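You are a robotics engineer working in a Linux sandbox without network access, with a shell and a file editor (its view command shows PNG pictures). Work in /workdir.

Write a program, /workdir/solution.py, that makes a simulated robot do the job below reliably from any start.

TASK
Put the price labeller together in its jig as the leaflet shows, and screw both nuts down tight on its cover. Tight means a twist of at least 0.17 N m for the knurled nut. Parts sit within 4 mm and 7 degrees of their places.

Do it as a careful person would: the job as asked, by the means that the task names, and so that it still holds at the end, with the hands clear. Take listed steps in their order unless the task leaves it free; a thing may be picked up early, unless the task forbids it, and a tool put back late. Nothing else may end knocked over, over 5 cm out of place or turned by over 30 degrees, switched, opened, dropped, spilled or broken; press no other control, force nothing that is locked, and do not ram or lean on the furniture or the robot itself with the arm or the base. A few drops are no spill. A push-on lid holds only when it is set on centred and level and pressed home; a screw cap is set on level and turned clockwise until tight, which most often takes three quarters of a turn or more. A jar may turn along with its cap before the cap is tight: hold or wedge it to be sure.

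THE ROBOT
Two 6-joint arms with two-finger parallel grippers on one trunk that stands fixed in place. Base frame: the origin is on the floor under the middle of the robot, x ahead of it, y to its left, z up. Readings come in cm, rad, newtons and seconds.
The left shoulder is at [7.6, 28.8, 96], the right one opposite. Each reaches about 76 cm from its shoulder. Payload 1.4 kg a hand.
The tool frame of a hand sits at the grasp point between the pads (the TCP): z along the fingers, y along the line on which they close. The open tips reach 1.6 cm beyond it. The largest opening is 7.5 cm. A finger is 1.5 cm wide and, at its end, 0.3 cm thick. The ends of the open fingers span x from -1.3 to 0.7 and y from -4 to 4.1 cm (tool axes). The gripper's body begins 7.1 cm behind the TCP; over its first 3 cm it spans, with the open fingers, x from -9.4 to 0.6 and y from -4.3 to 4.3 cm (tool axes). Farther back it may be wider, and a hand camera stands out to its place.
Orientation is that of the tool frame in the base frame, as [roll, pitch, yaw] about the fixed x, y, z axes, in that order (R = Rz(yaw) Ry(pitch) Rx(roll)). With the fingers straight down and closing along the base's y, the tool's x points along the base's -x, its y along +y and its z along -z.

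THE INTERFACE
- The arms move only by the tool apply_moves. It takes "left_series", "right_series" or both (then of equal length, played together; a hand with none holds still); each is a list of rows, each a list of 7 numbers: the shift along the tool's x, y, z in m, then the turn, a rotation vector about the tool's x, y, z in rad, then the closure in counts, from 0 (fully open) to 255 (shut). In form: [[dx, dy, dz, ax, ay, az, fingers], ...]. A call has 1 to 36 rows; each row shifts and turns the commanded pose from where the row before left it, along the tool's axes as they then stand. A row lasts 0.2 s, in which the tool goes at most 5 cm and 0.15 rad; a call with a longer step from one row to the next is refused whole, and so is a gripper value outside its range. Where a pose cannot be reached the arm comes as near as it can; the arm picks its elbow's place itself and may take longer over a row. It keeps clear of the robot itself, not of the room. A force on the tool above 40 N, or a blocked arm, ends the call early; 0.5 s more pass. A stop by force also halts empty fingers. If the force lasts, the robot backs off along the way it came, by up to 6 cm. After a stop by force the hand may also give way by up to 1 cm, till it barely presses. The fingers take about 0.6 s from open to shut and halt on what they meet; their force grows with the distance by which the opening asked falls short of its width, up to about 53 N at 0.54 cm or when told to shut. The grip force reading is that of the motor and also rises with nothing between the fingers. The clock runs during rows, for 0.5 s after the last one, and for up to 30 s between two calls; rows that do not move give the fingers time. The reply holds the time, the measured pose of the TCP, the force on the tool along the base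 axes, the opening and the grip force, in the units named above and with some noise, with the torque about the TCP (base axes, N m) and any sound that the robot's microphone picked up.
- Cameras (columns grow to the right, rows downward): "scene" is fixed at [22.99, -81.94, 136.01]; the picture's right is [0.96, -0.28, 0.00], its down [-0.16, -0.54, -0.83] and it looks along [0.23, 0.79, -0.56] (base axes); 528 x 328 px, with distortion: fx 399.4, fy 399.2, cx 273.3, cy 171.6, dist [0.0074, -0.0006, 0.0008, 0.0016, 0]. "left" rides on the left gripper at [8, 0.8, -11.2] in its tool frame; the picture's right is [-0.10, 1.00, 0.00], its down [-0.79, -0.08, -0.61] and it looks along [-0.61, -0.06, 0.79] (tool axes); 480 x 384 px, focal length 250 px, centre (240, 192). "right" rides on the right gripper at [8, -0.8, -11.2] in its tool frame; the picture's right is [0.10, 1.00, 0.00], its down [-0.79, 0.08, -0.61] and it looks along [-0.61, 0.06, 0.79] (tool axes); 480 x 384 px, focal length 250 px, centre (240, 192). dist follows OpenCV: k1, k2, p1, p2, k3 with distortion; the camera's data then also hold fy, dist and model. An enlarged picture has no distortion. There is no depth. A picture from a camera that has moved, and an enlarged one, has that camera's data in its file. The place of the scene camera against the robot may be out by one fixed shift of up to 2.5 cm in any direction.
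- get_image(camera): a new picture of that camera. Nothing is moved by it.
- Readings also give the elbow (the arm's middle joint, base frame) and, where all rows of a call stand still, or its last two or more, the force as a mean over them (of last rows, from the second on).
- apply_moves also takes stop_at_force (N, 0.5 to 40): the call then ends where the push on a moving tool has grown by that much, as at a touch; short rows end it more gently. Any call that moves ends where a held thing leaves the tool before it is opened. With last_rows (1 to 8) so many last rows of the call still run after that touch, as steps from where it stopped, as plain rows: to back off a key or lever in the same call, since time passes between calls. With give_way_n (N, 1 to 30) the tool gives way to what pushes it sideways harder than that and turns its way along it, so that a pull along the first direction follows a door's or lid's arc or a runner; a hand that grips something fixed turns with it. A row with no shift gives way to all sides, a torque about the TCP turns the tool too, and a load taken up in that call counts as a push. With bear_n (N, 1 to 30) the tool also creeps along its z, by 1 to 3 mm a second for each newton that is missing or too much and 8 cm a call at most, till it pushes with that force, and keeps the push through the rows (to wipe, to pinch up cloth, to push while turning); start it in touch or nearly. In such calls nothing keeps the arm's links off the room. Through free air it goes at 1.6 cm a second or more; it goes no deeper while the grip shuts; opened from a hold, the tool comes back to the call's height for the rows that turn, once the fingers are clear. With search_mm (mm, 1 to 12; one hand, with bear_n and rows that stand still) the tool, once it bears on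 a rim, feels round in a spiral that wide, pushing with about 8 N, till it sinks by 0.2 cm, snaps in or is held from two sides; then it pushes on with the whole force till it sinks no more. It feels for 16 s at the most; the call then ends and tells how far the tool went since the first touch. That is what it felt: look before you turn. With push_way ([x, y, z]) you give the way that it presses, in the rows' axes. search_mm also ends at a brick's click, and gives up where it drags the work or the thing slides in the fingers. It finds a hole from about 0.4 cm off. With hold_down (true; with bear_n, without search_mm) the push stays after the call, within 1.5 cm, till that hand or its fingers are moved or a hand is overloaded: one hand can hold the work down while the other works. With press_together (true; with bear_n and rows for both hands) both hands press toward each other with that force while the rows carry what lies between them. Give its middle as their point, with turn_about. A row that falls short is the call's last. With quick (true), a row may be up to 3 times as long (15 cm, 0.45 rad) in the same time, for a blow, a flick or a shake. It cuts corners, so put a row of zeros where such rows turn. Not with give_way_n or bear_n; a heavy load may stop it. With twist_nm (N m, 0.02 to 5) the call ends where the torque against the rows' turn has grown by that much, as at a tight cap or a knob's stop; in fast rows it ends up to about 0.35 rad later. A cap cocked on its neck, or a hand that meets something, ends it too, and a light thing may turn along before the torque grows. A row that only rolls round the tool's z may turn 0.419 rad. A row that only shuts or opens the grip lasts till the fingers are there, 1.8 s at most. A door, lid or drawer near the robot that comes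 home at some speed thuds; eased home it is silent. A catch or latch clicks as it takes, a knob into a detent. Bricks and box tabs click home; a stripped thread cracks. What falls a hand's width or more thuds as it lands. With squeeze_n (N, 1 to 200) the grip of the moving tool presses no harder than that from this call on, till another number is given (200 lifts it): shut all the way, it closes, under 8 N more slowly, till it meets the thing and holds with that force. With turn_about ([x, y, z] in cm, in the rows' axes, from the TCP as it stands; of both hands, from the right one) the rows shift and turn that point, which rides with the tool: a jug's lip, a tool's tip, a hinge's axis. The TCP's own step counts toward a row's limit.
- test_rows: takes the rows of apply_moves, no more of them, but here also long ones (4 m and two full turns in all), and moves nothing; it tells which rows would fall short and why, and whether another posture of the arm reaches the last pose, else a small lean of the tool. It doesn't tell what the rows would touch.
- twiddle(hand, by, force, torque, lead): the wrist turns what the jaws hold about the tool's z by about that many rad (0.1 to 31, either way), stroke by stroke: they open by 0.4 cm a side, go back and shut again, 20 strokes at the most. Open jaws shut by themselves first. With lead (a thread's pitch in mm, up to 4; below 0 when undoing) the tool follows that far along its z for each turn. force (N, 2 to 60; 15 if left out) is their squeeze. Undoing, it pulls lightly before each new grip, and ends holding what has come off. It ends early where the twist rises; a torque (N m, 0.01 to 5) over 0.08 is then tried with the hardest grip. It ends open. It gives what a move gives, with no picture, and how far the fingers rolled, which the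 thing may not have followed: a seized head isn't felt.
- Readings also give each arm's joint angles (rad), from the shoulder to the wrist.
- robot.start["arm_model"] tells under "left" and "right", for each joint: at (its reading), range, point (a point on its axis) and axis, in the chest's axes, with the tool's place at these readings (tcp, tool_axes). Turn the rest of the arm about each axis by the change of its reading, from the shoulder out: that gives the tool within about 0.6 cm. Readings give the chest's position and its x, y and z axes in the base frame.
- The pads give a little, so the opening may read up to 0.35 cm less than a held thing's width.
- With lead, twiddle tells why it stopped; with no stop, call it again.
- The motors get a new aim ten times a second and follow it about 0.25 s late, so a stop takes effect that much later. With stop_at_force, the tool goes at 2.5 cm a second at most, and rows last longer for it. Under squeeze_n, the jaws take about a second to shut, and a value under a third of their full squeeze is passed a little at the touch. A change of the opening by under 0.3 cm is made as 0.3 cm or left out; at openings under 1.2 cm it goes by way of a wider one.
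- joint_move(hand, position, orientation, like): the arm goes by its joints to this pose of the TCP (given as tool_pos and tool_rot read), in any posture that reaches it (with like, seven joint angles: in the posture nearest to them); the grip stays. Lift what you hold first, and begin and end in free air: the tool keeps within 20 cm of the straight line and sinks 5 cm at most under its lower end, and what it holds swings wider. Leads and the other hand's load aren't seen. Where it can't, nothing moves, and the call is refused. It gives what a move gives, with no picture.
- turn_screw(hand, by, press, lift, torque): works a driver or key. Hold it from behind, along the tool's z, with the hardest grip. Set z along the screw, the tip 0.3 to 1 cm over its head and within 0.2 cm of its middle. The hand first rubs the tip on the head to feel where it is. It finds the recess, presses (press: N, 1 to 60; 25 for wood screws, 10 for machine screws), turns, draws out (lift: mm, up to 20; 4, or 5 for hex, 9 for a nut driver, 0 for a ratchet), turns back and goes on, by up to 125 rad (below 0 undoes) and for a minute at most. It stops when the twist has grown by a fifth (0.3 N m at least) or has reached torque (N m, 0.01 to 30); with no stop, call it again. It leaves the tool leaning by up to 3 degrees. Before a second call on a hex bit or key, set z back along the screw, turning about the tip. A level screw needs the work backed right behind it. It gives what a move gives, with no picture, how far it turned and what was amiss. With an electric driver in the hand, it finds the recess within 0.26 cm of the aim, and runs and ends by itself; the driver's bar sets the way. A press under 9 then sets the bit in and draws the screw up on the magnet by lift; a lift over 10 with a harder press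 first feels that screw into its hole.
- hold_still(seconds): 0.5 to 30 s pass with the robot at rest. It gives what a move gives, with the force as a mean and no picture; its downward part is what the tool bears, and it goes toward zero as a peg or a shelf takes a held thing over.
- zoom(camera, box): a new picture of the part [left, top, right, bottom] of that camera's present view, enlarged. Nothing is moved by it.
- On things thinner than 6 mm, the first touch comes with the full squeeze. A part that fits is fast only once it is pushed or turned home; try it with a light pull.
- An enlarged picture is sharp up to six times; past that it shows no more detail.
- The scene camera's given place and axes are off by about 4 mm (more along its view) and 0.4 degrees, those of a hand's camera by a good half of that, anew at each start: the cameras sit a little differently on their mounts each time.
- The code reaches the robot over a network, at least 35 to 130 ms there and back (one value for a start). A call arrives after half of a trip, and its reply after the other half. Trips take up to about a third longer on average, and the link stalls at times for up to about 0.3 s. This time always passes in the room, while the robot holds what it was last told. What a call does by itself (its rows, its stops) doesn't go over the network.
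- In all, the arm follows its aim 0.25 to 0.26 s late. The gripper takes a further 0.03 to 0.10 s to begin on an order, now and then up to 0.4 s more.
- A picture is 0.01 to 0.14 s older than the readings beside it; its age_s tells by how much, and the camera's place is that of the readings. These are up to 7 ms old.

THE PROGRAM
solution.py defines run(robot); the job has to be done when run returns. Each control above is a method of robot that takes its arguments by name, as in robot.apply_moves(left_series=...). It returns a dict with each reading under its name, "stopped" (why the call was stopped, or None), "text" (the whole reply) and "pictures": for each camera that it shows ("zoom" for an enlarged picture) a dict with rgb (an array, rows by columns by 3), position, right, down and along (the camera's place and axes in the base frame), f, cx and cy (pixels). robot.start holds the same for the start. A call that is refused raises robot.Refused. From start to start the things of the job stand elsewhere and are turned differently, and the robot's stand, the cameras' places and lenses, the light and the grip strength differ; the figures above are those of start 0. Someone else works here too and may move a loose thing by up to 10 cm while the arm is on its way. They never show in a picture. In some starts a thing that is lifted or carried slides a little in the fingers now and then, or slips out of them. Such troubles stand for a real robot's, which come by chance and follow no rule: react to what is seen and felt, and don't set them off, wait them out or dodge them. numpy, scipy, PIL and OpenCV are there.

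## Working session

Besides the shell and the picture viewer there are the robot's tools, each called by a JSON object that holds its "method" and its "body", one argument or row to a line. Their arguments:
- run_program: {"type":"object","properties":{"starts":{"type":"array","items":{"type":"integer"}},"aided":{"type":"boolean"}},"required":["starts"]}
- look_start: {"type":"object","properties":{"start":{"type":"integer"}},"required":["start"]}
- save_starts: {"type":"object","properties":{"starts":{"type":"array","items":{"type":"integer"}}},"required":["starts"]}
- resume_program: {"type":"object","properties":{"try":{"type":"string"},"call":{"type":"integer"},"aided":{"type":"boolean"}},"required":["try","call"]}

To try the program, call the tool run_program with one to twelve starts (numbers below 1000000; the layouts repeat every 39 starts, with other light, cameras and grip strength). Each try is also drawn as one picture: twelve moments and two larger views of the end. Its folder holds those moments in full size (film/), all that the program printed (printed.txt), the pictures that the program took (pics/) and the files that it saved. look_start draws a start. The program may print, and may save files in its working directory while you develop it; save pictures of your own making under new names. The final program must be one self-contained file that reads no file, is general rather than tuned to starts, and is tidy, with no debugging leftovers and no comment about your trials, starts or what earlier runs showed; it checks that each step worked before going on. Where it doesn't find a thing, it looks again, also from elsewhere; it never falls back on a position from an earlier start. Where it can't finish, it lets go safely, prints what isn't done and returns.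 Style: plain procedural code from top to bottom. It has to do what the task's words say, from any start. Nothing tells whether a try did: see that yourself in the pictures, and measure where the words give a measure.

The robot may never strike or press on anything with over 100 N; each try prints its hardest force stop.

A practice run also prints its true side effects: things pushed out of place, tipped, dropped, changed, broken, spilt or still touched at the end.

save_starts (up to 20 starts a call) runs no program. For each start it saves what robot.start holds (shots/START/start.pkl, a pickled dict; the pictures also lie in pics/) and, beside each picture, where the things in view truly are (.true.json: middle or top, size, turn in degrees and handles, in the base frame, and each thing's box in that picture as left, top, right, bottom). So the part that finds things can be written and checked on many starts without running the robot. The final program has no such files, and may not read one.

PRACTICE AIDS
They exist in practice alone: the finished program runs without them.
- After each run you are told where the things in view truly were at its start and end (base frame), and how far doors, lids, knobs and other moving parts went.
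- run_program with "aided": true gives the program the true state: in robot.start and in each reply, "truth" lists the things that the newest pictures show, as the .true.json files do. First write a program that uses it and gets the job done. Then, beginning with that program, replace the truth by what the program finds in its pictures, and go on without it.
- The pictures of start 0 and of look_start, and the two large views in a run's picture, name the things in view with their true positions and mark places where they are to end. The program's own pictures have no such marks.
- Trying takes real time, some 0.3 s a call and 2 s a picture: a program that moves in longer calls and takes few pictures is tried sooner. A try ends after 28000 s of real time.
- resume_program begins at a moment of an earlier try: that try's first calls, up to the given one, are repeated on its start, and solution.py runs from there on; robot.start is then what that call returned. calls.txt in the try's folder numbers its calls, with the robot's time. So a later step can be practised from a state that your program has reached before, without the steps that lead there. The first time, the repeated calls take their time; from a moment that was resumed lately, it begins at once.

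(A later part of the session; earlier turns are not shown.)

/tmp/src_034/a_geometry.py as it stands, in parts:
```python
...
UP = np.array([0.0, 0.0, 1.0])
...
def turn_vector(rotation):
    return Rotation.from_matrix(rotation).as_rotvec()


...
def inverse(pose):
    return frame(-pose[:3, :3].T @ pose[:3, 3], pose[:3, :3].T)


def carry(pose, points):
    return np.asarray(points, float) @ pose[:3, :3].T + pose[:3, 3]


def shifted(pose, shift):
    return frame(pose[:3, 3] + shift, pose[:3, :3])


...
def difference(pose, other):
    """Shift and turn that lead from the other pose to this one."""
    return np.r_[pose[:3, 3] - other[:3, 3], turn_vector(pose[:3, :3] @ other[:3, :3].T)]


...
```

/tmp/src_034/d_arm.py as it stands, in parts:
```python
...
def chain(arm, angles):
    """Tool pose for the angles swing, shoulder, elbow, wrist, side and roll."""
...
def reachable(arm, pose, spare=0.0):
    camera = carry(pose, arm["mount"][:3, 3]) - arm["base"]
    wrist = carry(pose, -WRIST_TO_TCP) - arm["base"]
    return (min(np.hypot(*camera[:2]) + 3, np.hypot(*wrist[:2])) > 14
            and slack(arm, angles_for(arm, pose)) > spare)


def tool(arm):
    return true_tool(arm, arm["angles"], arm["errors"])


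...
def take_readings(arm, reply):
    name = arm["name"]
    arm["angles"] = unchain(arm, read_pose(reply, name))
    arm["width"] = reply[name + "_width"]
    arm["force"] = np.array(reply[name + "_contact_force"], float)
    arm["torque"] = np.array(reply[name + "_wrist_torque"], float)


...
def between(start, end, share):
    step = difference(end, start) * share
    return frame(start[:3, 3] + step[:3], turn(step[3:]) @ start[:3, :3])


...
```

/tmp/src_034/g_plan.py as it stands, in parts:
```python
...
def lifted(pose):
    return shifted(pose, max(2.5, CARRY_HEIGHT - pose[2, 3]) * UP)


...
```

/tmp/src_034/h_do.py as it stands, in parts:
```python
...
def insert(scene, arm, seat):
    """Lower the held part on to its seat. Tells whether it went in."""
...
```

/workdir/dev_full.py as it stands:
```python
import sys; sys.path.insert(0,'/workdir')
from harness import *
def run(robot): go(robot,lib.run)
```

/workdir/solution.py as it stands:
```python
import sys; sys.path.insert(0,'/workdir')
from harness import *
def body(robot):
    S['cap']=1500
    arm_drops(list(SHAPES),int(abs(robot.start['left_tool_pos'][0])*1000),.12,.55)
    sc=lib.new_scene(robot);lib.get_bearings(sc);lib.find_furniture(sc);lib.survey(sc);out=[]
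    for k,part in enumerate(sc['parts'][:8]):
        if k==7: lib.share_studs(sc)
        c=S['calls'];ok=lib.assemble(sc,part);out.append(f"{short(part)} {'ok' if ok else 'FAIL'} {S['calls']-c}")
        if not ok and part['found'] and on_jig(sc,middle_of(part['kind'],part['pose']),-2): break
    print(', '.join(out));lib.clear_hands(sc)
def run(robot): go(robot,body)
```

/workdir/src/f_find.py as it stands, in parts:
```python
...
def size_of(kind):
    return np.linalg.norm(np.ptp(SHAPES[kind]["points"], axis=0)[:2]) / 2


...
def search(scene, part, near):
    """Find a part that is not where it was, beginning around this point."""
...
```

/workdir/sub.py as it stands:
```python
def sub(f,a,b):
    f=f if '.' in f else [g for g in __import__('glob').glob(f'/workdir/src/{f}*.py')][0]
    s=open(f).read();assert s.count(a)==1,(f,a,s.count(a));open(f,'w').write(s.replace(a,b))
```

```bash
cd /workdir; cat src/f_find.py
```

```text
# ---------------------------------------------------------------- recognising the parts

def ramp(value, low, high):
    return np.clip((value - low) / (high - low), 0, 1)


def coils(view, point):
    """How much each pixel looks like the close turns of the spring, if these are as far away as the point."""
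    per_cm = view["f"] / np.linalg.norm(point - view["pose"][:3, 3])
    light = np.log(view["smooth"].mean(2) + 25)
    brush = cv2.getStructuringElement(cv2.MORPH_ELLIPSE, (2 * int(0.19 * per_cm) + 3,) * 2)
    stripes = cv2.morphologyEx(light, cv2.MORPH_CLOSE, brush) - cv2.morphologyEx(light, cv2.MORPH_OPEN, brush)
    stripes = cv2.morphologyEx(cv2.morphologyEx(stripes, cv2.MORPH_OPEN, brush), cv2.MORPH_CLOSE, brush)
    return cv2.GaussianBlur(ramp(stripes, 0.08, 0.3), (0, 0), 0.03 * per_cm)


def colours(view, point):
    """How much each pixel looks like each colour, against the picture's own greys."""
    if "colours" not in view:
        red, green, blue = np.moveaxis(np.log(view["smooth"] + 4), 2, 0)
        warm, cool, light = red - green, blue - green, np.log(view["smooth"].mean(2) + 4)
        free = view["free"] >= min(0.99, view["free"].max())
        greys = (np.abs(warm) < 0.35) & (np.abs(cool) < 0.35) & free
        light = light - np.log(np.median(view["smooth"].max(2)[free]) + 4)
        if greys.sum() > 500:
            warm, cool = warm - np.median(warm[greys]), cool - np.median(cool[greys])
        neutral = ramp(np.maximum(np.abs(warm), np.abs(cool)), 0.35, 0.22)
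        coil = coils(view, point)
        view["colours"] = {
            "blue": ramp(cool - warm, 0.35, 0.6) * ramp(warm, -0.05, -0.2),
            "purple": ramp(cool, 0.25, 0.45) * ramp(warm, 0.05, 0.2),
            "yellow": ramp(cool, -0.4, -0.6) * ramp(warm, 0.55, 0.42),
            "orange": ramp(warm, 0.3, 0.45) * ramp(cool, -0.2, -0.4),
            "brown": ramp(warm - cool, 0.1, 0.3), "pale": neutral * ramp(light, -0.15, 0.1),
            "dark": neutral * ramp(light, -0.3, -0.6), "grey": neutral * ramp(light, 0.05, -0.25),
            "coil": coil * neutral, "plain": 1 - coil}
    return view["colours"]


def plan_layers(view, middle, half, per_cm):
    """Edges (by direction) and colours as seen from above, at a few heights over the table."""
    layers = []
    for height in TABLE + 0.4 + 0.8 * np.arange(4):
        steps = (np.arange(2 * int(half * per_cm) + 1) - int(half * per_cm)) / per_cm
        x, y = np.meshgrid(middle[0] + steps, middle[1] + steps, indexing="ij")
        pixels = project(view, np.dstack([x, y, 0 * x + height]))
        soft = cv2.GaussianBlur(view["smooth"], (0, 0), 0.3 * view["f"] / per_cm / (view["pose"][2, 3] - TABLE))
        seen = (in_picture(view, pixels, 3) & (sample(view["free"], pixels) > 0.99)).astype(np.float32)
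        rgb = sample(soft, pixels)
        down, across = np.gradient(rgb, axis=(0, 1))
        change = np.array([np.linalg.norm(np.cos(angle) * down + np.sin(angle) * across, axis=2)
                           for angle in np.arange(8) * np.pi / 8], np.float32)
        change = np.maximum(change - 0.7 * np.roll(change, 4, axis=0), 0)
        edges = ndimage.grey_dilation(change / (change + 0.035 * rgb.max(2) + 1.5), size=(1, 2, 2)) * 0.6 \
            + 0.4 * change / (change + 0.035 * rgb.max(2) + 1.5)
        maps = {**dict(enumerate(edges)), **{name: sample(image, pixels) for name, image in colours(view, middle).items()}}
        layers.append({"height": height, "maps": {key: (image - 0.2) * seen + 0.2 for key, image in maps.items()}})
    return layers


def gathered(layers, eye, middle, points, keys, per_cm, reach):
    """The mean of the named maps at the points, for every shift of up to so many pixels."""
    total, size = 0.0, len(layers[0]["maps"][0])
    for point, key in zip(points, keys):
        layer = layers[int(np.clip(round((point[2] - layers[0]["height"]) / 0.8), 0, len(layers) - 1))]
        on_layer = point + (point - eye) * (layer["height"] - point[2]) / (point[2] - eye[2])
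        row, column = np.clip(np.rint((on_layer - middle)[:2] * per_cm).astype(int) + size // 2 - reach,
                              0, size - 2 * reach - 1)
        total = total + layer["maps"][key][row:row + 2 * reach + 1, column:column + 2 * reach + 1]
    return total / len(points)


def paints(shape, pose, eye):
    """The shape's colours with their points; the first is that of its body, the others are marks that it may hide."""
    own_eye, found = carry(inverse(pose), eye), {}
    for name, points in shape["paint"].items():
        if found and "rod" not in shape:
            points = points[~hidden(points, own_eye, shape["solids"])]
        found[name] = carry(pose, points)
    return found


def match(layers, view, shape, poses, middle, half, per_cm):
    """For each pose, the level shift that fits the picture best: (score, shifted pose), the best first."""
    eye, reach, found = view["pose"][:3, 3], int(half * per_cm), []
    for pose in poses:
        score = np.ones((2 * reach + 1,) * 2, np.float32)
        for name, points in paints(shape, pose, eye).items():
            score *= gathered(layers, eye, middle, points, [name] * len(points), per_cm, reach) ** 0.7 if len(points) else 0.8
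        if score.max() < 0.4:
            continue
        if "rod" not in shape:
            own_eye = carry(inverse(pose), eye)
            points, tangents = outline(shape, own_eye)
            some = np.flatnonzero(~hidden(points, own_eye, shape["solids"]))
            some = some[np.linspace(0, len(some) - 1, min(len(some), 60)).astype(int)]
            points = carry(pose, points[some])
            normals = np.cross(points - eye, tangents[some] @ pose[:3, :3].T)
            keys = np.rint(np.arctan2(normals[:, 1], normals[:, 0]) * 8 / np.pi).astype(int) % 8
            score *= gathered(layers, eye, middle, points, keys, per_cm, reach) / 0.7
        row, column = np.unravel_index(score.argmax(), score.shape)
        found.append((score.max(), shifted(pose, np.array([row - reach, column - reach, 0]) / per_cm)))
    return sorted(found, key=lambda entry: -entry[0])


def middle_of(kind, pose):
    points = SHAPES[kind]["points"]
    return carry(pose, (points.min(0) + points.max(0)) / 2)


def size_of(kind):
    return np.linalg.norm(np.ptp(SHAPES[kind]["points"], axis=0)[:2]) / 2


def resting_poses(kind, middle):
    """The ways in which the part may lie on this point."""
    ways = {"print head": [((angle, 0, 0), 24) for angle in (0, 1.57, -1.57, 2.29, -2.29)]
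            + [((0, angle, 0), 18) for angle in (1.57, -1.57, -2.85)],
            "lever": [((0, angle, 0), 72) for angle in (0, np.pi, 1.57, -1.57)],
            "cover": [((0, 0, 0), 120), ((0, 0.45, 0), 60), ((0, -0.45, 0), 60)],
            "spring": [((0, 0, 0), 24), ((0.3, 0, 0), 24)],
            "nut": [((0, 0, 0), 1), ((0.7, 0, 0), 8), ((1.57, 0, 0), 12)]}
    poses = []
    for way, count in ways.get(kind, [((0, 0, 0), 1), ((1.57, 0, 0), 12)]):
        for yaw in np.arange(count) * 2 * np.pi / count:
            pose = flat(0, 0, 0, yaw) @ frame(rotation=turn(way))
            lowest = carry(pose, SHAPES[kind]["points"])[:, 2].min()
            poses.append(shifted(pose, np.r_[(middle - middle_of(kind, pose))[:2], middle[2] - lowest]))
    return poses


def guesses(view, kinds, middle, half, per_cm=5):
    """Rough poses of parts of these kinds within so far of the point: (score, kind, pose)."""
    layers = plan_layers(view, middle, half + max(map(size_of, kinds)) + 2, per_cm)
    return [(score, kind, pose) for kind in kinds
            for score, pose in match(layers, view, SHAPES[kind], resting_poses(kind, middle), middle, half, per_cm)]


def fit_part(kind, pose, views, spread, reach, blockers=(), axes=np.eye(3), pivot=None):
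    """The part's pose in the views, and how well its edges bear it out."""
    shape, middle = SHAPES[kind], middle_of(kind, pose)
    if "rod" in shape:
        views = [dict(view, smooth=np.dstack([colours(view, middle)["coil"] * 150] * 3)) for view in views]
    pose, score, count = fit_shape(shape, pose, views, spread, reach, middle if pivot is None else pivot, blockers, axes)
    return pose, score * (count > 12)


def coloured(kind, pose, views, blockers):
    """How well the colours in the views bear out the part at this pose."""
    shares = {name: [] for name in SHAPES[kind]["paint"]}
    for view in views:
        eye = view["pose"][:3, 3]
        for name, points in paints(SHAPES[kind], pose, eye).items():
            points = points[in_picture(view, project(view, points)) & ~hidden(points, eye, view["blockers"] + blockers, 0.1)]
            if len(points):
                shares[name] += list(sample(colours(view, middle_of(kind, pose))[name], project(view, points)[None])[0])
    return np.prod([min(1.0, 2 * np.mean(seen)) if seen else 0.95 for seen in shares.values()])


def wire_edges(eye):
    """The contour of the spring's wire that the eye sees, with weights: the end turns count more, and one more turn
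    at either end counts against."""
    radius, wire, eye = 0.52, 0.08, eye - 0.6 * UP
    angle = np.linspace(-15 * np.pi, 15 * np.pi, 255)
    rise = COIL_PITCH / (2 * np.pi)
    middles = np.c_[radius * np.cos(angle), rise * angle, -radius * np.sin(angle)]
    tangents = unit(np.c_[-radius * np.sin(angle), rise + 0 * angle, -radius * np.cos(angle)])
    sides = np.cross(tangents, unit(eye - middles))
    points = np.vstack([middles + wire * unit(sides), middles - wire * unit(sides)])
    weights = np.tile(np.array([1, 2.5, 0, -2.5])[np.searchsorted((11, 13, 13.2), np.abs(angle) / np.pi)], 2)
    steps = np.arange(-2.4, 2.4, 0.04)
    x, y, z = np.moveaxis(points[:, None] + unit(eye - points)[:, None] * steps[:, None], 2, 0)
    off, out = wrapped(y - rise * np.arctan2(-z, x), COIL_PITCH), np.hypot(x, z) - radius
    within = np.abs(y - off) < 6.5 * COIL_PITCH
    covered = np.where(weights < 0, (within & (out < wire + 0.05)).any(1),
                       (within & (np.hypot(out, off) < 0.85 * wire) & (steps > 0.1)).any(1))
    keep = ~covered & np.tile(np.linalg.norm(sides, axis=1) > 0.5, 2)
    return points[keep] + 0.6 * UP, np.tile(tangents, (2, 1))[keep], weights[keep]


def edge_maps(view, per_cm):
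    """How strong the picture's edges are, across each of twelve directions."""
    soft = cv2.GaussianBlur(view["smooth"], (0, 0), max(0.3, 0.018 * per_cm))
    down, across = np.gradient(soft, axis=(0, 1))
    change = np.array([np.linalg.norm(np.cos(angle) * across + np.sin(angle) * down, axis=2)
                       for angle in np.arange(12) * np.pi / 12], np.float32) * max(2, 0.06 * per_cm)
    return np.maximum(change - 0.5 * np.roll(change, 6, axis=0), 0) / (change + 0.24 * soft.max(2) + 8)


def wire_terms(view, pose, pivot, blockers):
    """Pixels, directions and weights of the wire's contour, and how steps of the pose move the pixels."""
    eye = view["pose"][:3, 3]
    points, tangents, weights = wire_edges(carry(inverse(pose), eye))
    weights = weights * ~hidden(carry(pose, points), eye, view["blockers"] + list(blockers), 0.05)
    pixels, normals, _ = edge_terms(view, pose, points, tangents, pivot)
    moves = np.dstack([project(view, carry(nudged(pose, 0.01 * step, pivot), points)) - pixels for step in np.eye(6)])
    return (pixels, np.rint(np.arctan2(normals[:, 1], normals[:, 0]) * 12 / np.pi).astype(int) % 12,
            weights / max(60, weights[weights > 0].sum()), moves / 0.01)


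def wire_scores(maps, terms, steps):
    pixels, directions, weights, moves = terms
    at = (pixels[..., None] + moves @ steps.T).astype(int)
    return weights @ maps[directions[:, None], at[:, 1].clip(0, maps.shape[1] - 1), at[:, 0].clip(0, maps.shape[2] - 1)]


def fit_coils(pose, view, spread, blockers, axes, pivot):
    """Lay the spring's wire on the picture by a random search, for each way in which it may be rolled."""
    maps = edge_maps(view, view["f"] / np.linalg.norm(pivot - view["pose"][:3, 3]))
    random, scale, starts, found = np.random.default_rng(0), (np.kron(np.eye(2), axes) * spread).T, [], []
    for roll in np.arange(16) * np.pi / 8:
        rolled = pose @ spun("spring", (0, roll, 0))
        steps = random.standard_normal((6000, 6)) * random.choice((0.6, 1, 1.5, 2.5), (6000, 1))
        scores = wire_scores(maps, wire_terms(view, rolled, pivot, blockers), steps @ scale)
        starts += [(scores[k], rolled, steps[k]) for k in np.argsort(-scores)[:3]]
    for _, rolled, first in sorted(starts, key=lambda start: -start[0])[:24]:
        start = nudged(rolled, first @ scale, pivot)
        terms = wire_terms(view, start, pivot, blockers)
        mean, variance = np.zeros(6), np.diag(np.minimum(1, np.repeat([0.06, 0.03], 3) / spread) ** 2)
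        for _ in range(6):
            steps = random.multivariate_normal(mean, variance, 250)
            scores = wire_scores(maps, terms, steps @ scale) - 0.008 * np.log1p((steps + first) ** 2).sum(1)
            best = steps[np.argsort(-scores)[:20]]
            mean, variance = best.mean(0), 1.3 * np.cov(best.T) + 0.03 * variance
        found.append((np.sort(scores)[-10:].mean(), nudged(start, mean @ scale, pivot)))
    score, best = max(found, key=lambda entry: entry[0])
    slant = np.cross(pose[:3, 1], best[:3, 1])
    middle = middle_of("spring", pose)
    return nudged(pose, np.r_[middle_of("spring", best) - middle, slant], middle), min(1.0, 1.7 * score)


def sight_weights(view, point, along=0.1):
    """A view tells far better where a point is across its line of sight than along it."""
    sight = unit(point - view["pose"][:3, 3])
    return np.eye(3) - (1 - along) * np.outer(sight, sight)


def refine_spring(pose, views, blockers):
    """Fit the wire in each view, and meet the lines of sight to both ends. Gives score and pose."""
    middle = middle_of("spring", pose)
    fits = [fit_coils(pose, view, np.array([0.1, 0.15, 0.15, 0.08, 0.001, 0.04]), blockers,
                      upright("spring", pose)[:3, :3], middle) for view in views]
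    weights = [sight_weights(view, middle, 0.05) for view in views]
    ends = [np.linalg.solve(sum(weights), sum(weight @ carry(fit[0], (0, y, 0.6)) for weight, fit in zip(weights, fits)))
            for y in (-2, 2)]
    step = np.r_[(ends[0] + ends[1]) / 2 - middle, np.cross(pose[:3, 1], unit(ends[1] - ends[0]))]
    return np.mean([fit[1] for fit in fits]), upright("spring", nudged(pose, step, middle))


def unlike(kind, pose, other):
    """Distance and angle between two poses of a part, but for what its symmetry hides."""
    distance = np.linalg.norm(middle_of(kind, pose) - middle_of(kind, other))
    if kind in ROUND or kind == "spring":
        axis = 1 if kind == "spring" else 2
        return distance, np.arccos(min(1.0, abs(pose[:3, axis] @ other[:3, axis])))
    return distance, np.linalg.norm(difference(pose, other)[3:])


def spun(kind, vector):
    """A turn of a part about its middle, in its own frame."""
    return nudged(np.eye(4), np.r_[0, 0, 0, vector], middle_of(kind, np.eye(4)))


def upright(kind, pose):
    """Of the poses that a part's symmetry makes alike, the most upright one. A nut's two faces only look alike."""
    if kind == "spring":
        return pose @ spun(kind, (0, np.arctan2(pose[2, 0], pose[2, 2]), 0))
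    if kind in ROUND:
        pose = pose @ spun(kind, (np.pi * (pose[2, 2] < 0 and kind != "nut"), 0, 0))
        return pose @ spun(kind, (0, 0, np.arctan2(pose[2, 1], pose[2, 0])))
    return pose


def identify(kind, rough, views, blockers):
    """The best pose of the part near a rough one in views from two sides. Gives score and pose."""
    foot = np.r_[middle_of(kind, rough)[:2], carry(rough, SHAPES[kind]["points"])[:, 2].min()]
    found = [entry for view in views for entry in guesses(view, [kind], foot, 2.5, 8 if size_of(kind) < 5 else 4)]
    starts = [rough]
    for _, _, pose in sorted(found, key=lambda entry: -entry[0]):
        if len(starts) < 6 and all(np.any(np.array(unlike(kind, pose, other)) > (0.5, 0.28)) for other in starts):
            starts.append(pose)
    tilt = min(0.15, 0.7 / size_of(kind))
    best = max([refine(kind, pose, views, tilt, blockers) for pose in starts], key=lambda entry: entry[0])
    for rolls, enough in (((0, 1), 1.0), ((0.22, 0.78, 1.22, 1.78), 0.8)) if kind == "lever" else ():
        if 0.35 < best[0] < enough:
            alike = [best[1] @ spun(kind, np.pi * ends * UP) @ spun(kind, np.pi * roll * unit(np.array([0.1, 1, 0])))
                     for ends in (0, 1) for roll in rolls]
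            best = max([best] + [refine(kind, pose, views, tilt, blockers) for pose in alike], key=lambda entry: entry[0])
    # A nut's faces look alike: it counts as lying as it did, or the right way up if it has fallen over since.
    if kind == "nut" and best[1][:3, 2] @ (rough[:3, 2] if abs(best[1][:3, 2] @ rough[:3, 2]) > 0.5 else UP) < 0:
        best = best[0], upright(kind, best[1] @ spun(kind, (np.pi, 0, 0)))
    return best


def refine(kind, pose, views, tilt, blockers):
    """Fit a rough pose to views whose places disagree a little, and meet the lines of sight. Gives score and pose."""
    pose, score = fit_part(kind, pose, views, [0.3, 0.3, 0.4, tilt, tilt, tilt], 0.7, blockers)
    for reach in (0.45, 0.2):
        middle, weights, pulls, agreed = middle_of(kind, pose), np.zeros((3, 3)), np.zeros(3), []
        for view in views:
            weight = sight_weights(view, middle)
            single = fit_part(kind, pose, [view], [0.08, 0.2, 0.2, tilt / 8, tilt / 8, tilt / 8], reach, blockers,
                              np.linalg.eigh(weight)[1])[0]
            shift = middle_of(kind, single) - middle
            weights, pulls = weights + weight, pulls + weight @ shift
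            agreed.append(dict(view, pose=shifted(view["pose"], -shift)))
        pose = fit_part(kind, pose, agreed, [0.05, 0.05, 0.05, tilt, tilt, tilt], reach, blockers)[0]
        pose = shifted(pose, np.linalg.solve(weights, pulls))
    if kind == "spring":
        return refine_spring(pose, views, blockers)
    score = np.mean([fit_part(kind, pose, [view], np.repeat([0.2, tilt / 4], 3), 0.4, blockers)[1] for view in views])
    pose = upright(kind, pose)
    return score * coloured(kind, pose, views, blockers) * (1 - 0.04 * lean(pose) * (kind != "print head")), pose


def rested(things, kind, pose):
    """The pose made level and set on the table or board, where it nearly is."""
    axis = np.argmax(np.abs(pose[2, :3]))
    skew = np.cross(pose[:3, axis] * np.sign(pose[2, axis]), UP)
    if np.linalg.norm(skew) < min(0.09, 0.25 / size_of(kind)):
        pose = nudged(pose, np.r_[0, 0, 0, skew], middle_of(kind, pose))
    drop = min(point[2] - support(things, point) for point in carry(pose, SHAPES[kind]["points"]))
    return shifted(pose, -drop * UP) if abs(drop) < 0.6 else pose


# ---------------------------------------------------------------- looking over the table

WINDOWS = ((8, 3), (10, 21), (24, 22), (24, 38), (10, 38), (-3, 38), (-18, 38), (-18, 21), (-3, 20), (-17, 4))
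SIDE_VIEWS = (((0.7, 0), (-0.7, 0.35)), ((-0.8, 0), (0.6, 0.35)), ((1.1, 0.1), (-0.2, 0.2)))
SURE, FAIR = 0.68, 0.6
TABLE_EDGE = 26.0


def around(point, half):
    return point + np.array([(x, y, z) for x in (-half, half) for y in (-half, half) for z in (-1, 1)])


def take_turn(scene, arm):
    """Get the other arm out of this one's way."""
    for other in scene["arms"]:
        if other is not arm and not other["parked"] and other["load"] is None:
            park(other)
    arm["parked"] = False
    return arm


def arm_near(scene, point):
    """The arm on the point's side of the jig, with its fingers shut so that they hide little."""
    arm = take_turn(scene, scene["arms"][int(point[1] < 0.5 * scene["jig"][1, 3])])
    if arm["closure"] < 255:
        set_fingers(arm, 0)
    return arm


def look_from(arm, target, distance, aside, pitch, half=None):
    """A picture of the surroundings of the target, or None if the arm finds no place for it."""
    pose = viewpoint(arm, target, distance, aside, pitch)
    if pose is None or swing(arm, pose):
        return None
    return look(arm, None if half is None else around(target, half))


def find_furniture(scene):
    """Add the leaflet's stand and the two boards to the things."""
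    jig = scene["jig"]
    for aside in (0, 0.4, -0.4):
        view = look_from(arm_near(scene, carry(jig, (14, -20, 0))), carry(jig, (14, 0, 1)), 42, aside, -0.15)
        fits = [fit_shape(LEAFLET, jig @ flat(18, y, 0, yaw), [view], [1.5, 2, 0.1, 0.003, 0.003, 0.07], 3)
                for y in (-4, 0, 4) for yaw in (-0.17, 0, 0.17) if view is not None]
        pose, score, _ = max(fits, key=lambda fit: fit[1], default=(None, 0, 0))
        if score > 0.75:
            put(scene["leaflet"], pose)
            break
    for shape, side in zip(BOARDS[::-1], (-1, 1)):
        middle = carry(jig, (-3, 30 * side, 0))
        for aside in (0, 0.4, -0.4):
            view = look_from(arm_near(scene, middle), middle, 42, aside, -0.15, 22)
            if view is not None:
                poses = [flat(*middle, yaw) for yaw in np.radians(np.arange(-16, 17, 2))]
                pose = match(plan_layers(view, middle, 28, 2), view, shape, poses, middle, 9, 2)[0][1]
                pose, score, _ = fit_shape(shape, pose, [view], [0.5, 0.5, 0.1, 0.004, 0.004, 0.03], 0.8)
                if score > 0.5:
                    scene["things"].append(new_thing("board", shape, flat(*pose[:2, 3], TABLE, heading(pose))))
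                    break


def windows(scene):
    """Middles of patches that cover the table around the jig."""
    middles = [carry(scene["jig"], (x, y * side, 0.4)) for side in (1, -1) for x, y in WINDOWS]
    return [np.r_[max(middle[0], 27), middle[1:]] for middle in middles]


def overlook(scene, arm, middle, aside, screens):
    """The pose that shows most of the patch around this point, preferably from this side."""
    points = middle + np.array([(x, y, 0) for x in np.linspace(-11, 11, 9) for y in np.linspace(-11, 11, 9)])
    points, best = points[points[:, 0] > scene["jig"][0, 3] - TABLE_EDGE], (-np.inf, None)
    for more in (0, 0.4, -0.4, 0.8, -0.8, 1.2, -1.2, 1.6, -1.6):
        pose = viewpoint(arm, middle, 35, aside + more, -0.15)
        if pose is not None and len(points):
            view = eye_of(arm, pose)
            shown = np.all(np.abs(project(view, points) / view["centre"] - 1) < 0.97, 1)
            shown &= ~hidden(points, view["pose"][:3, 3], screens + placed(hand_shape(0.0)["solids"][:-1], pose), 0.25)
            best = max(best, (shown.mean() - 0.06 * abs(more), pose), key=lambda entry: entry[0])
    return best[1]


def scan(scene, middle, kinds, aside=0.0):
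    """Note what looks like a part of these kinds in the patch around this point."""
    arm = arm_near(scene, middle)
    screens = [solid for thing in scene["things"] if thing["berth"] for solid in thing["solids"]]
    pose = overlook(scene, arm, middle, aside, screens)
    if pose is None or swing(arm, pose):
        return
    for large in (False, True):
        wanted = [kind for kind in kinds if (size_of(kind) > 5) == large]
        if wanted:
            view = look(arm, around(middle, 22 if large else 11))
            scene["guesses"] += [
                guess for guess in guesses(view, wanted, middle, 12, 4 if large else 5)
                if guess[0] > 0.5 and not hidden(middle_of(*guess[1:])[None], view["pose"][:3, 3], screens, 0.3)[0]]


def on_jig(scene, point, margin=0.0):
    return np.all(np.abs(carry(inverse(scene["jig"]), point)[:2]) - margin < (7.2, 14.2))


def taken(scene, part, pose):
    """Whether another thing, the jig or the table's edge explains what was seen at this pose."""
    middle = middle_of(part["kind"], pose)
    solids = [solid for thing in others(scene["things"], part) if thing["kind"] in (*SHAPES, "goods", "leaflet")
              for solid in thing["solids"]]
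    if middle[0] < scene["jig"][0, 3] - TABLE_EDGE + 1 or on_jig(scene, middle) and not part["handled"]:
        return True
    if part["kind"] == "lever" and on_jig(scene, middle, 0.8):
        sunk = np.mean(clearances(carry(pose, part["shape"]["points"]), scene["case"]["solids"]) < -0.3) > 0.1
        on_rim = middle[2] > TABLE + RIM and on_jig(scene, middle, -2.5)
        return sunk or 0.5 < lean(pose) < 2.6 and not on_rim
    if part["kind"] == "cover" and np.all(np.array(unlike("cover", pose, scene["jig"] @ part["seat"])) < (2.5, 0.2)):
        return pose[2, 3] < TABLE + RIM - 0.3
    return clearance(middle[None], solids) < 0.1


def blockers_of(scene, part):
    """What may hide some of this part."""
    return [solid for thing in others(scene["things"], part) if thing["kind"] in (*SHAPES, "case", "hand")
            for solid in thing["solids"]]


def sight_jig(scene, arm, lift=None):
    """Where the case is by this arm's reckoning in its present posture; it may have been lifted by so much."""
    jig, shape, parts = scene["jig"], CASE, [part for part in scene["parts"] if part["found"]]
    for cover in [part for part in parts if part["kind"] == "cover" and part["done"]]:
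        shape, parts = joined(CASE, cover["shape"], inverse(jig) @ cover["pose"]), others(parts, cover)
    blockers = [solid for part in parts for solid in part["solids"]]
    if arm["load"] is not None:
        blockers += placed(arm["load"]["shape"]["solids"], tool(arm) @ arm["held"])
    view = look(arm, case_corners(jig))
    starts = [(jig, 0.004)] + ([] if lift is None else [(shifted(jig, lift), 0.03)])
    fits = [fit_shape(shape, start, [view], np.repeat([0.15, tilt], 3), 0.5, tool(arm)[:3, 3], blockers)
            for start, tilt in starts]
    pose, score, count = max(fits, key=lambda fit: fit[1])
    scene["case missed"] = scene["case missed"] + 1 if score < 0.42 else 0
    if scene["case missed"] > 6:
        raise LookupError("the case is no longer seen in its jig")
    return pose if score >= 0.42 and count > 60 else jig


def examine(scene, part, pose, least):
    """Look closely from two sides for the part near this pose. Tells whether it is there, and notes how it lies."""
    kind = part["kind"]
    middle, size = middle_of(kind, pose), size_of(kind)
    arm, views = arm_near(scene, middle), []
    part["looks"] += 1
    for aside, pitch in SIDE_VIEWS[part["looks"] % len(SIDE_VIEWS)]:
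        view = look_from(arm, middle, 21 if size < 8 else 32, aside, pitch, size + 1.5)
        if view is not None and on_jig(scene, middle):
            view["pose"] = scene["jig"] @ inverse(sight_jig(scene, arm)) @ view["pose"]
        views += [] if view is None else [view]
    score, pose = identify(kind, pose, views, blockers_of(scene, part)) if views else (0, None)
    mishaps = sum(np.linalg.norm(at[:3, 3] - middle) < size + 2 for arm in scene["arms"] for at in arm["mishaps"])
    if score < np.clip(0.4 + 0.1 * mishaps, least, 0.8) or taken(scene, part, pose):
        part["blanks"].append(middle)
        return False
    note(scene, part, pose if on_jig(scene, middle) else rested(scene["things"], kind, pose))
    return True


def note(scene, part, pose):
    """Enter where the part is, or that this is not known."""
    scene["things"][:] = others(scene["things"], part) + ([] if pose is None else [put(part, pose)])
    part["found"] = pose is not None


def promise(scene, part, score, pose):
    """A guess's score, less where looks were in vain, and at the jig, whose edges look like the lever's."""
    middle = middle_of(part["kind"], pose)
    blanks = sum(np.linalg.norm(middle - blank) < 3 for blank in part["blanks"])
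    return score - 0.15 * blanks - 0.25 * (part["kind"] == "lever" and on_jig(scene, middle, 2.5))


def confirm(scene, part, hope, least):
    """Examine the guesses for this part that promise more than the hope, the best first, until one is borne out."""
    kind = part["kind"]
    for _ in range(4):
        likely = [(promise(scene, part, score, pose), pose) for score, other, pose in scene["guesses"] if other == kind]
        likely = [guess for guess in likely if guess[0] > hope and not taken(scene, part, guess[1])]
        if not likely:
            break
        pose = max(likely, key=lambda guess: guess[0])[1]
        scene["guesses"] = [guess for guess in scene["guesses"] if guess[1] != kind or unlike(kind, pose, guess[2])[0] > 2]
        if examine(scene, part, pose, least):
            return True
    return False


def search(scene, part, near):
    """Find a part that is not where it was, beginning around this point."""
    note(scene, part, None)
    scene["guesses"], part["blanks"] = [], []
    near, middles = np.r_[near[:2], TABLE + 0.4], windows(scene)
    if part["handled"]:
        middles += [carry(scene["jig"], (0, y, z)) for y in (-5, 5) for z in (FLOOR + 0.3, RIM + 0.9)]
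    for aside, least in ((0.0, SURE), (0.6, FAIR), (-0.6, FAIR)):
        for middle in [near] + sorted(middles, key=lambda middle: np.linalg.norm(middle - near)):
            scan(scene, middle, [part["kind"]], aside)
            if confirm(scene, part, *((0.55, FAIR) if middle is near else (0.75, least))):
                return True
        if confirm(scene, part, 0.5, least):
            return True
    return False


def survey(scene):
    """Find the parts, those with telling colours first."""
    for middle in windows(scene):
        scan(scene, middle, list(SHAPES))
    for part in sorted(scene["parts"], key=lambda part: part["kind"] in ("print head", "lever", "spring")):
        confirm(scene, part, 0.5, SURE)
```

```bash
cd /workdir; cat > /tmp/e1.py <<'EOF'
import sys; sys.path.insert(0,'/workdir')
from sub import sub
sub('d_arm','''    """Command the joints through a path of angles, one row each. Tells why the call was stopped, if it was."""
    rows, pose = [], chain(arm, arm["command"])
    for angles in path:
        step = inverse(pose) @ chain(arm, angles)
        pose = pose @ step
        rows.append([*map(float, step[:3, 3] / 100), *map(float, turn_vector(step[:3, :3])), arm["closure"]])
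    rows += [[0.0] * 6 + [arm["closure"]]] * rest
    for first in range(0, len(rows), 36):
        reply = arm["robot"].apply_moves(**{arm["name"] + "_series": rows[first:first + 36]}, **options)
        take_readings(arm, reply)
        if reply["stopped"]:
            arm.update(command=arm["angles"].copy(), goal=tool(arm), in_step=False)
            return reply["stopped"]
    if len(path):
        arm["command"] = np.array(path[-1])
    return None
''','''    """Command the joints through a path of angles, a row each. Tells why the arm did not get to its end, if it didn't."""
    rows, pose, stopped = [], chain(arm, arm["command"]), None
    for angles in path:
        start, end = pose, chain(arm, angles)
        count = 1 + int(np.max(np.linalg.norm(difference(end, start).reshape(2, 3), axis=1) / (4.9, 0.147)))
        for share in np.arange(1, count + 1) / count:
            step = inverse(pose) @ between(start, end, share)
            pose = pose @ step
            rows.append([*map(float, step[:3, 3] / 100), *map(float, turn_vector(step[:3, :3])), arm["closure"]])
        arm["command"] = np.array(angles)
    rows += [[0.0] * 6 + [arm["closure"]]] * rest
    while rows and not stopped:
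        reply = arm["robot"].apply_moves(**{arm["name"] + "_series": rows[:36]}, **options)
        take_readings(arm, reply)
        rows, stopped = rows[36:], reply["stopped"]
    if not stopped and np.linalg.norm((pose - chain(arm, arm["angles"]))[:3, 3]) > 4:
        stopped = "out of reach"
    if stopped:
        arm.update(command=arm["angles"].copy(), goal=tool(arm), in_step=False)
    return stopped
''')
sub('g_plan','''        axes = [sign * pose[:3, k] for k in (0, 1) for sign in (1, -1)]''','''        axes = [sign * pose[:3, k] for k in ((1,) if size_of(kind) > 5 else (0, 1)) for sign in (1, -1)]''')
sub('h_do','''        part["stops"] += 1
        set_down(scene, arm, way["goal"] @ inverse(arm["held"]))
        return True
''','''        part["stops"] += 1
        set_down(scene, arm, stop_for_load(arm, way))
        return True
''')
sub('h_do','''        taker["haven"] = way["then"]["goal"] @ inverse(taker["held"])
''','''        taker["haven"] = stop_for_load(taker, way["then"])
''')
sub('h_do','''def set_down(scene, arm, aimed):''','''def stop_for_load(arm, way):
    """The tool's pose for putting the part down as planned; with the hand as planned, if it cannot turn enough."""
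    aimed, planned = way["goal"] @ inverse(arm["held"]), way["goal"] @ way["grasp"]["pose"]
    if reachable(arm, aimed, 0.02) and reachable(arm, lifted(aimed)):
        return aimed
    lowest = [carry(pose @ arm["held"], arm["load"]["shape"]["points"])[:, 2].min() for pose in (aimed, planned)]
    return shifted(planned, (lowest[0] - lowest[1]) * UP)


def set_down(scene, arm, aimed):''')
EOF
python /tmp/e1.py; cat sub.py; sed -n 1,80p src/a_geometry.py; grep -h "approach" runs/029_start*/log.txt | python -c "
import sys,re,numpy as np
v=np.array([[float(x) for x in re.search(r'approach \(([^)]*)\)',l).group(1).split(',')] for l in sys.stdin if 'approach (' in l]);n=np.linalg.norm(v,axis=1);print(len(n),np.sort(n)[-10:])"
```

```text
def sub(f,a,b):
    f=f if '.' in f else [g for g in __import__('glob').glob(f'/workdir/src/{f}*.py')][0]
    s=open(f).read();assert s.count(a)==1,(f,a,s.count(a));open(f,'w').write(s.replace(a,b))
"""Put the price labeller together in its jig and tighten both nuts.

Lengths are in cm, angles in rad unless a name says degrees. Poses are 4 x 4 matrices in the base frame.
"""
import functools
import itertools

import cv2
import numpy as np
from scipy import ndimage
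from scipy.optimize import least_squares
from scipy.spatial import ConvexHull
from scipy.spatial.transform import Rotation

HANDS = ("left", "right")
UP = np.array([0.0, 0.0, 1.0])
TABLE = 74.0


# ---------------------------------------------------------------- geometry

def turn(vector):
    return cv2.Rodrigues(np.asarray(vector, float))[0]


def turn_vector(rotation):
    return Rotation.from_matrix(rotation).as_rotvec()


def frame(position=(0, 0, 0), rotation=None):
    pose = np.eye(4)
    pose[:3, 3] = position
    if rotation is not None:
        pose[:3, :3] = rotation
    return pose


def flat(x, y, z, yaw=0.0):
    return frame((x, y, z), turn((0, 0, yaw)))


def inverse(pose):
    return frame(-pose[:3, :3].T @ pose[:3, 3], pose[:3, :3].T)


def carry(pose, points):
    return np.asarray(points, float) @ pose[:3, :3].T + pose[:3, 3]


def shifted(pose, shift):
    return frame(pose[:3, 3] + shift, pose[:3, :3])


def nudged(pose, step, pivot):
    """The pose shifted by step[:3] and turned by step[3:] about the pivot."""
    rotation = turn(step[3:])
    return frame(pivot + step[:3] - rotation @ pivot, rotation) @ pose


def difference(pose, other):
    """Shift and turn that lead from the other pose to this one."""
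    return np.r_[pose[:3, 3] - other[:3, 3], turn_vector(pose[:3, :3] @ other[:3, :3].T)]


def unit(vector):
    return vector / np.maximum(np.linalg.norm(vector, axis=-1, keepdims=True), 1e-9)


def squared_up(matrix):
    left, _, right = np.linalg.svd(np.asarray(matrix, float))
    return left @ right


def heading(pose):
    return np.arctan2(pose[1, 0], pose[0, 0])


def lean(pose):
    return np.arccos(np.clip(pose[2, 2], -1, 1))

655 [ 6.46374504  6.6174013   6.72755528  7.3068461   7.7181604   7.77045687
  7.91075218  8.86171541  9.04986188 10.91329464]
```

```bash
cd /workdir; cp dev_full.py solution.py; python -c "import lib; print('ok')"; cp -r src /tmp/src_035; ls runs | sed 's/_start.*//' | sort -u | tail -12 | while read n; do echo -n "$n: "; ls -d runs/${n}_* | sed 's/.*start//' | tr '\n' ' '; echo; done
```

```text
ok
023: 2 
024: 2 
025: 2 
026: 5 
027: 0 10 11 12 13 3 6 9 
028: 10 11 12 13 16 18 5 9 
029: 0 11 14 15 16 17 19 7 
030: 0 
031: 0 
032: 0 
033: 1 2 3 4 6 8 
034: 12 15 18 5 7 9 
```

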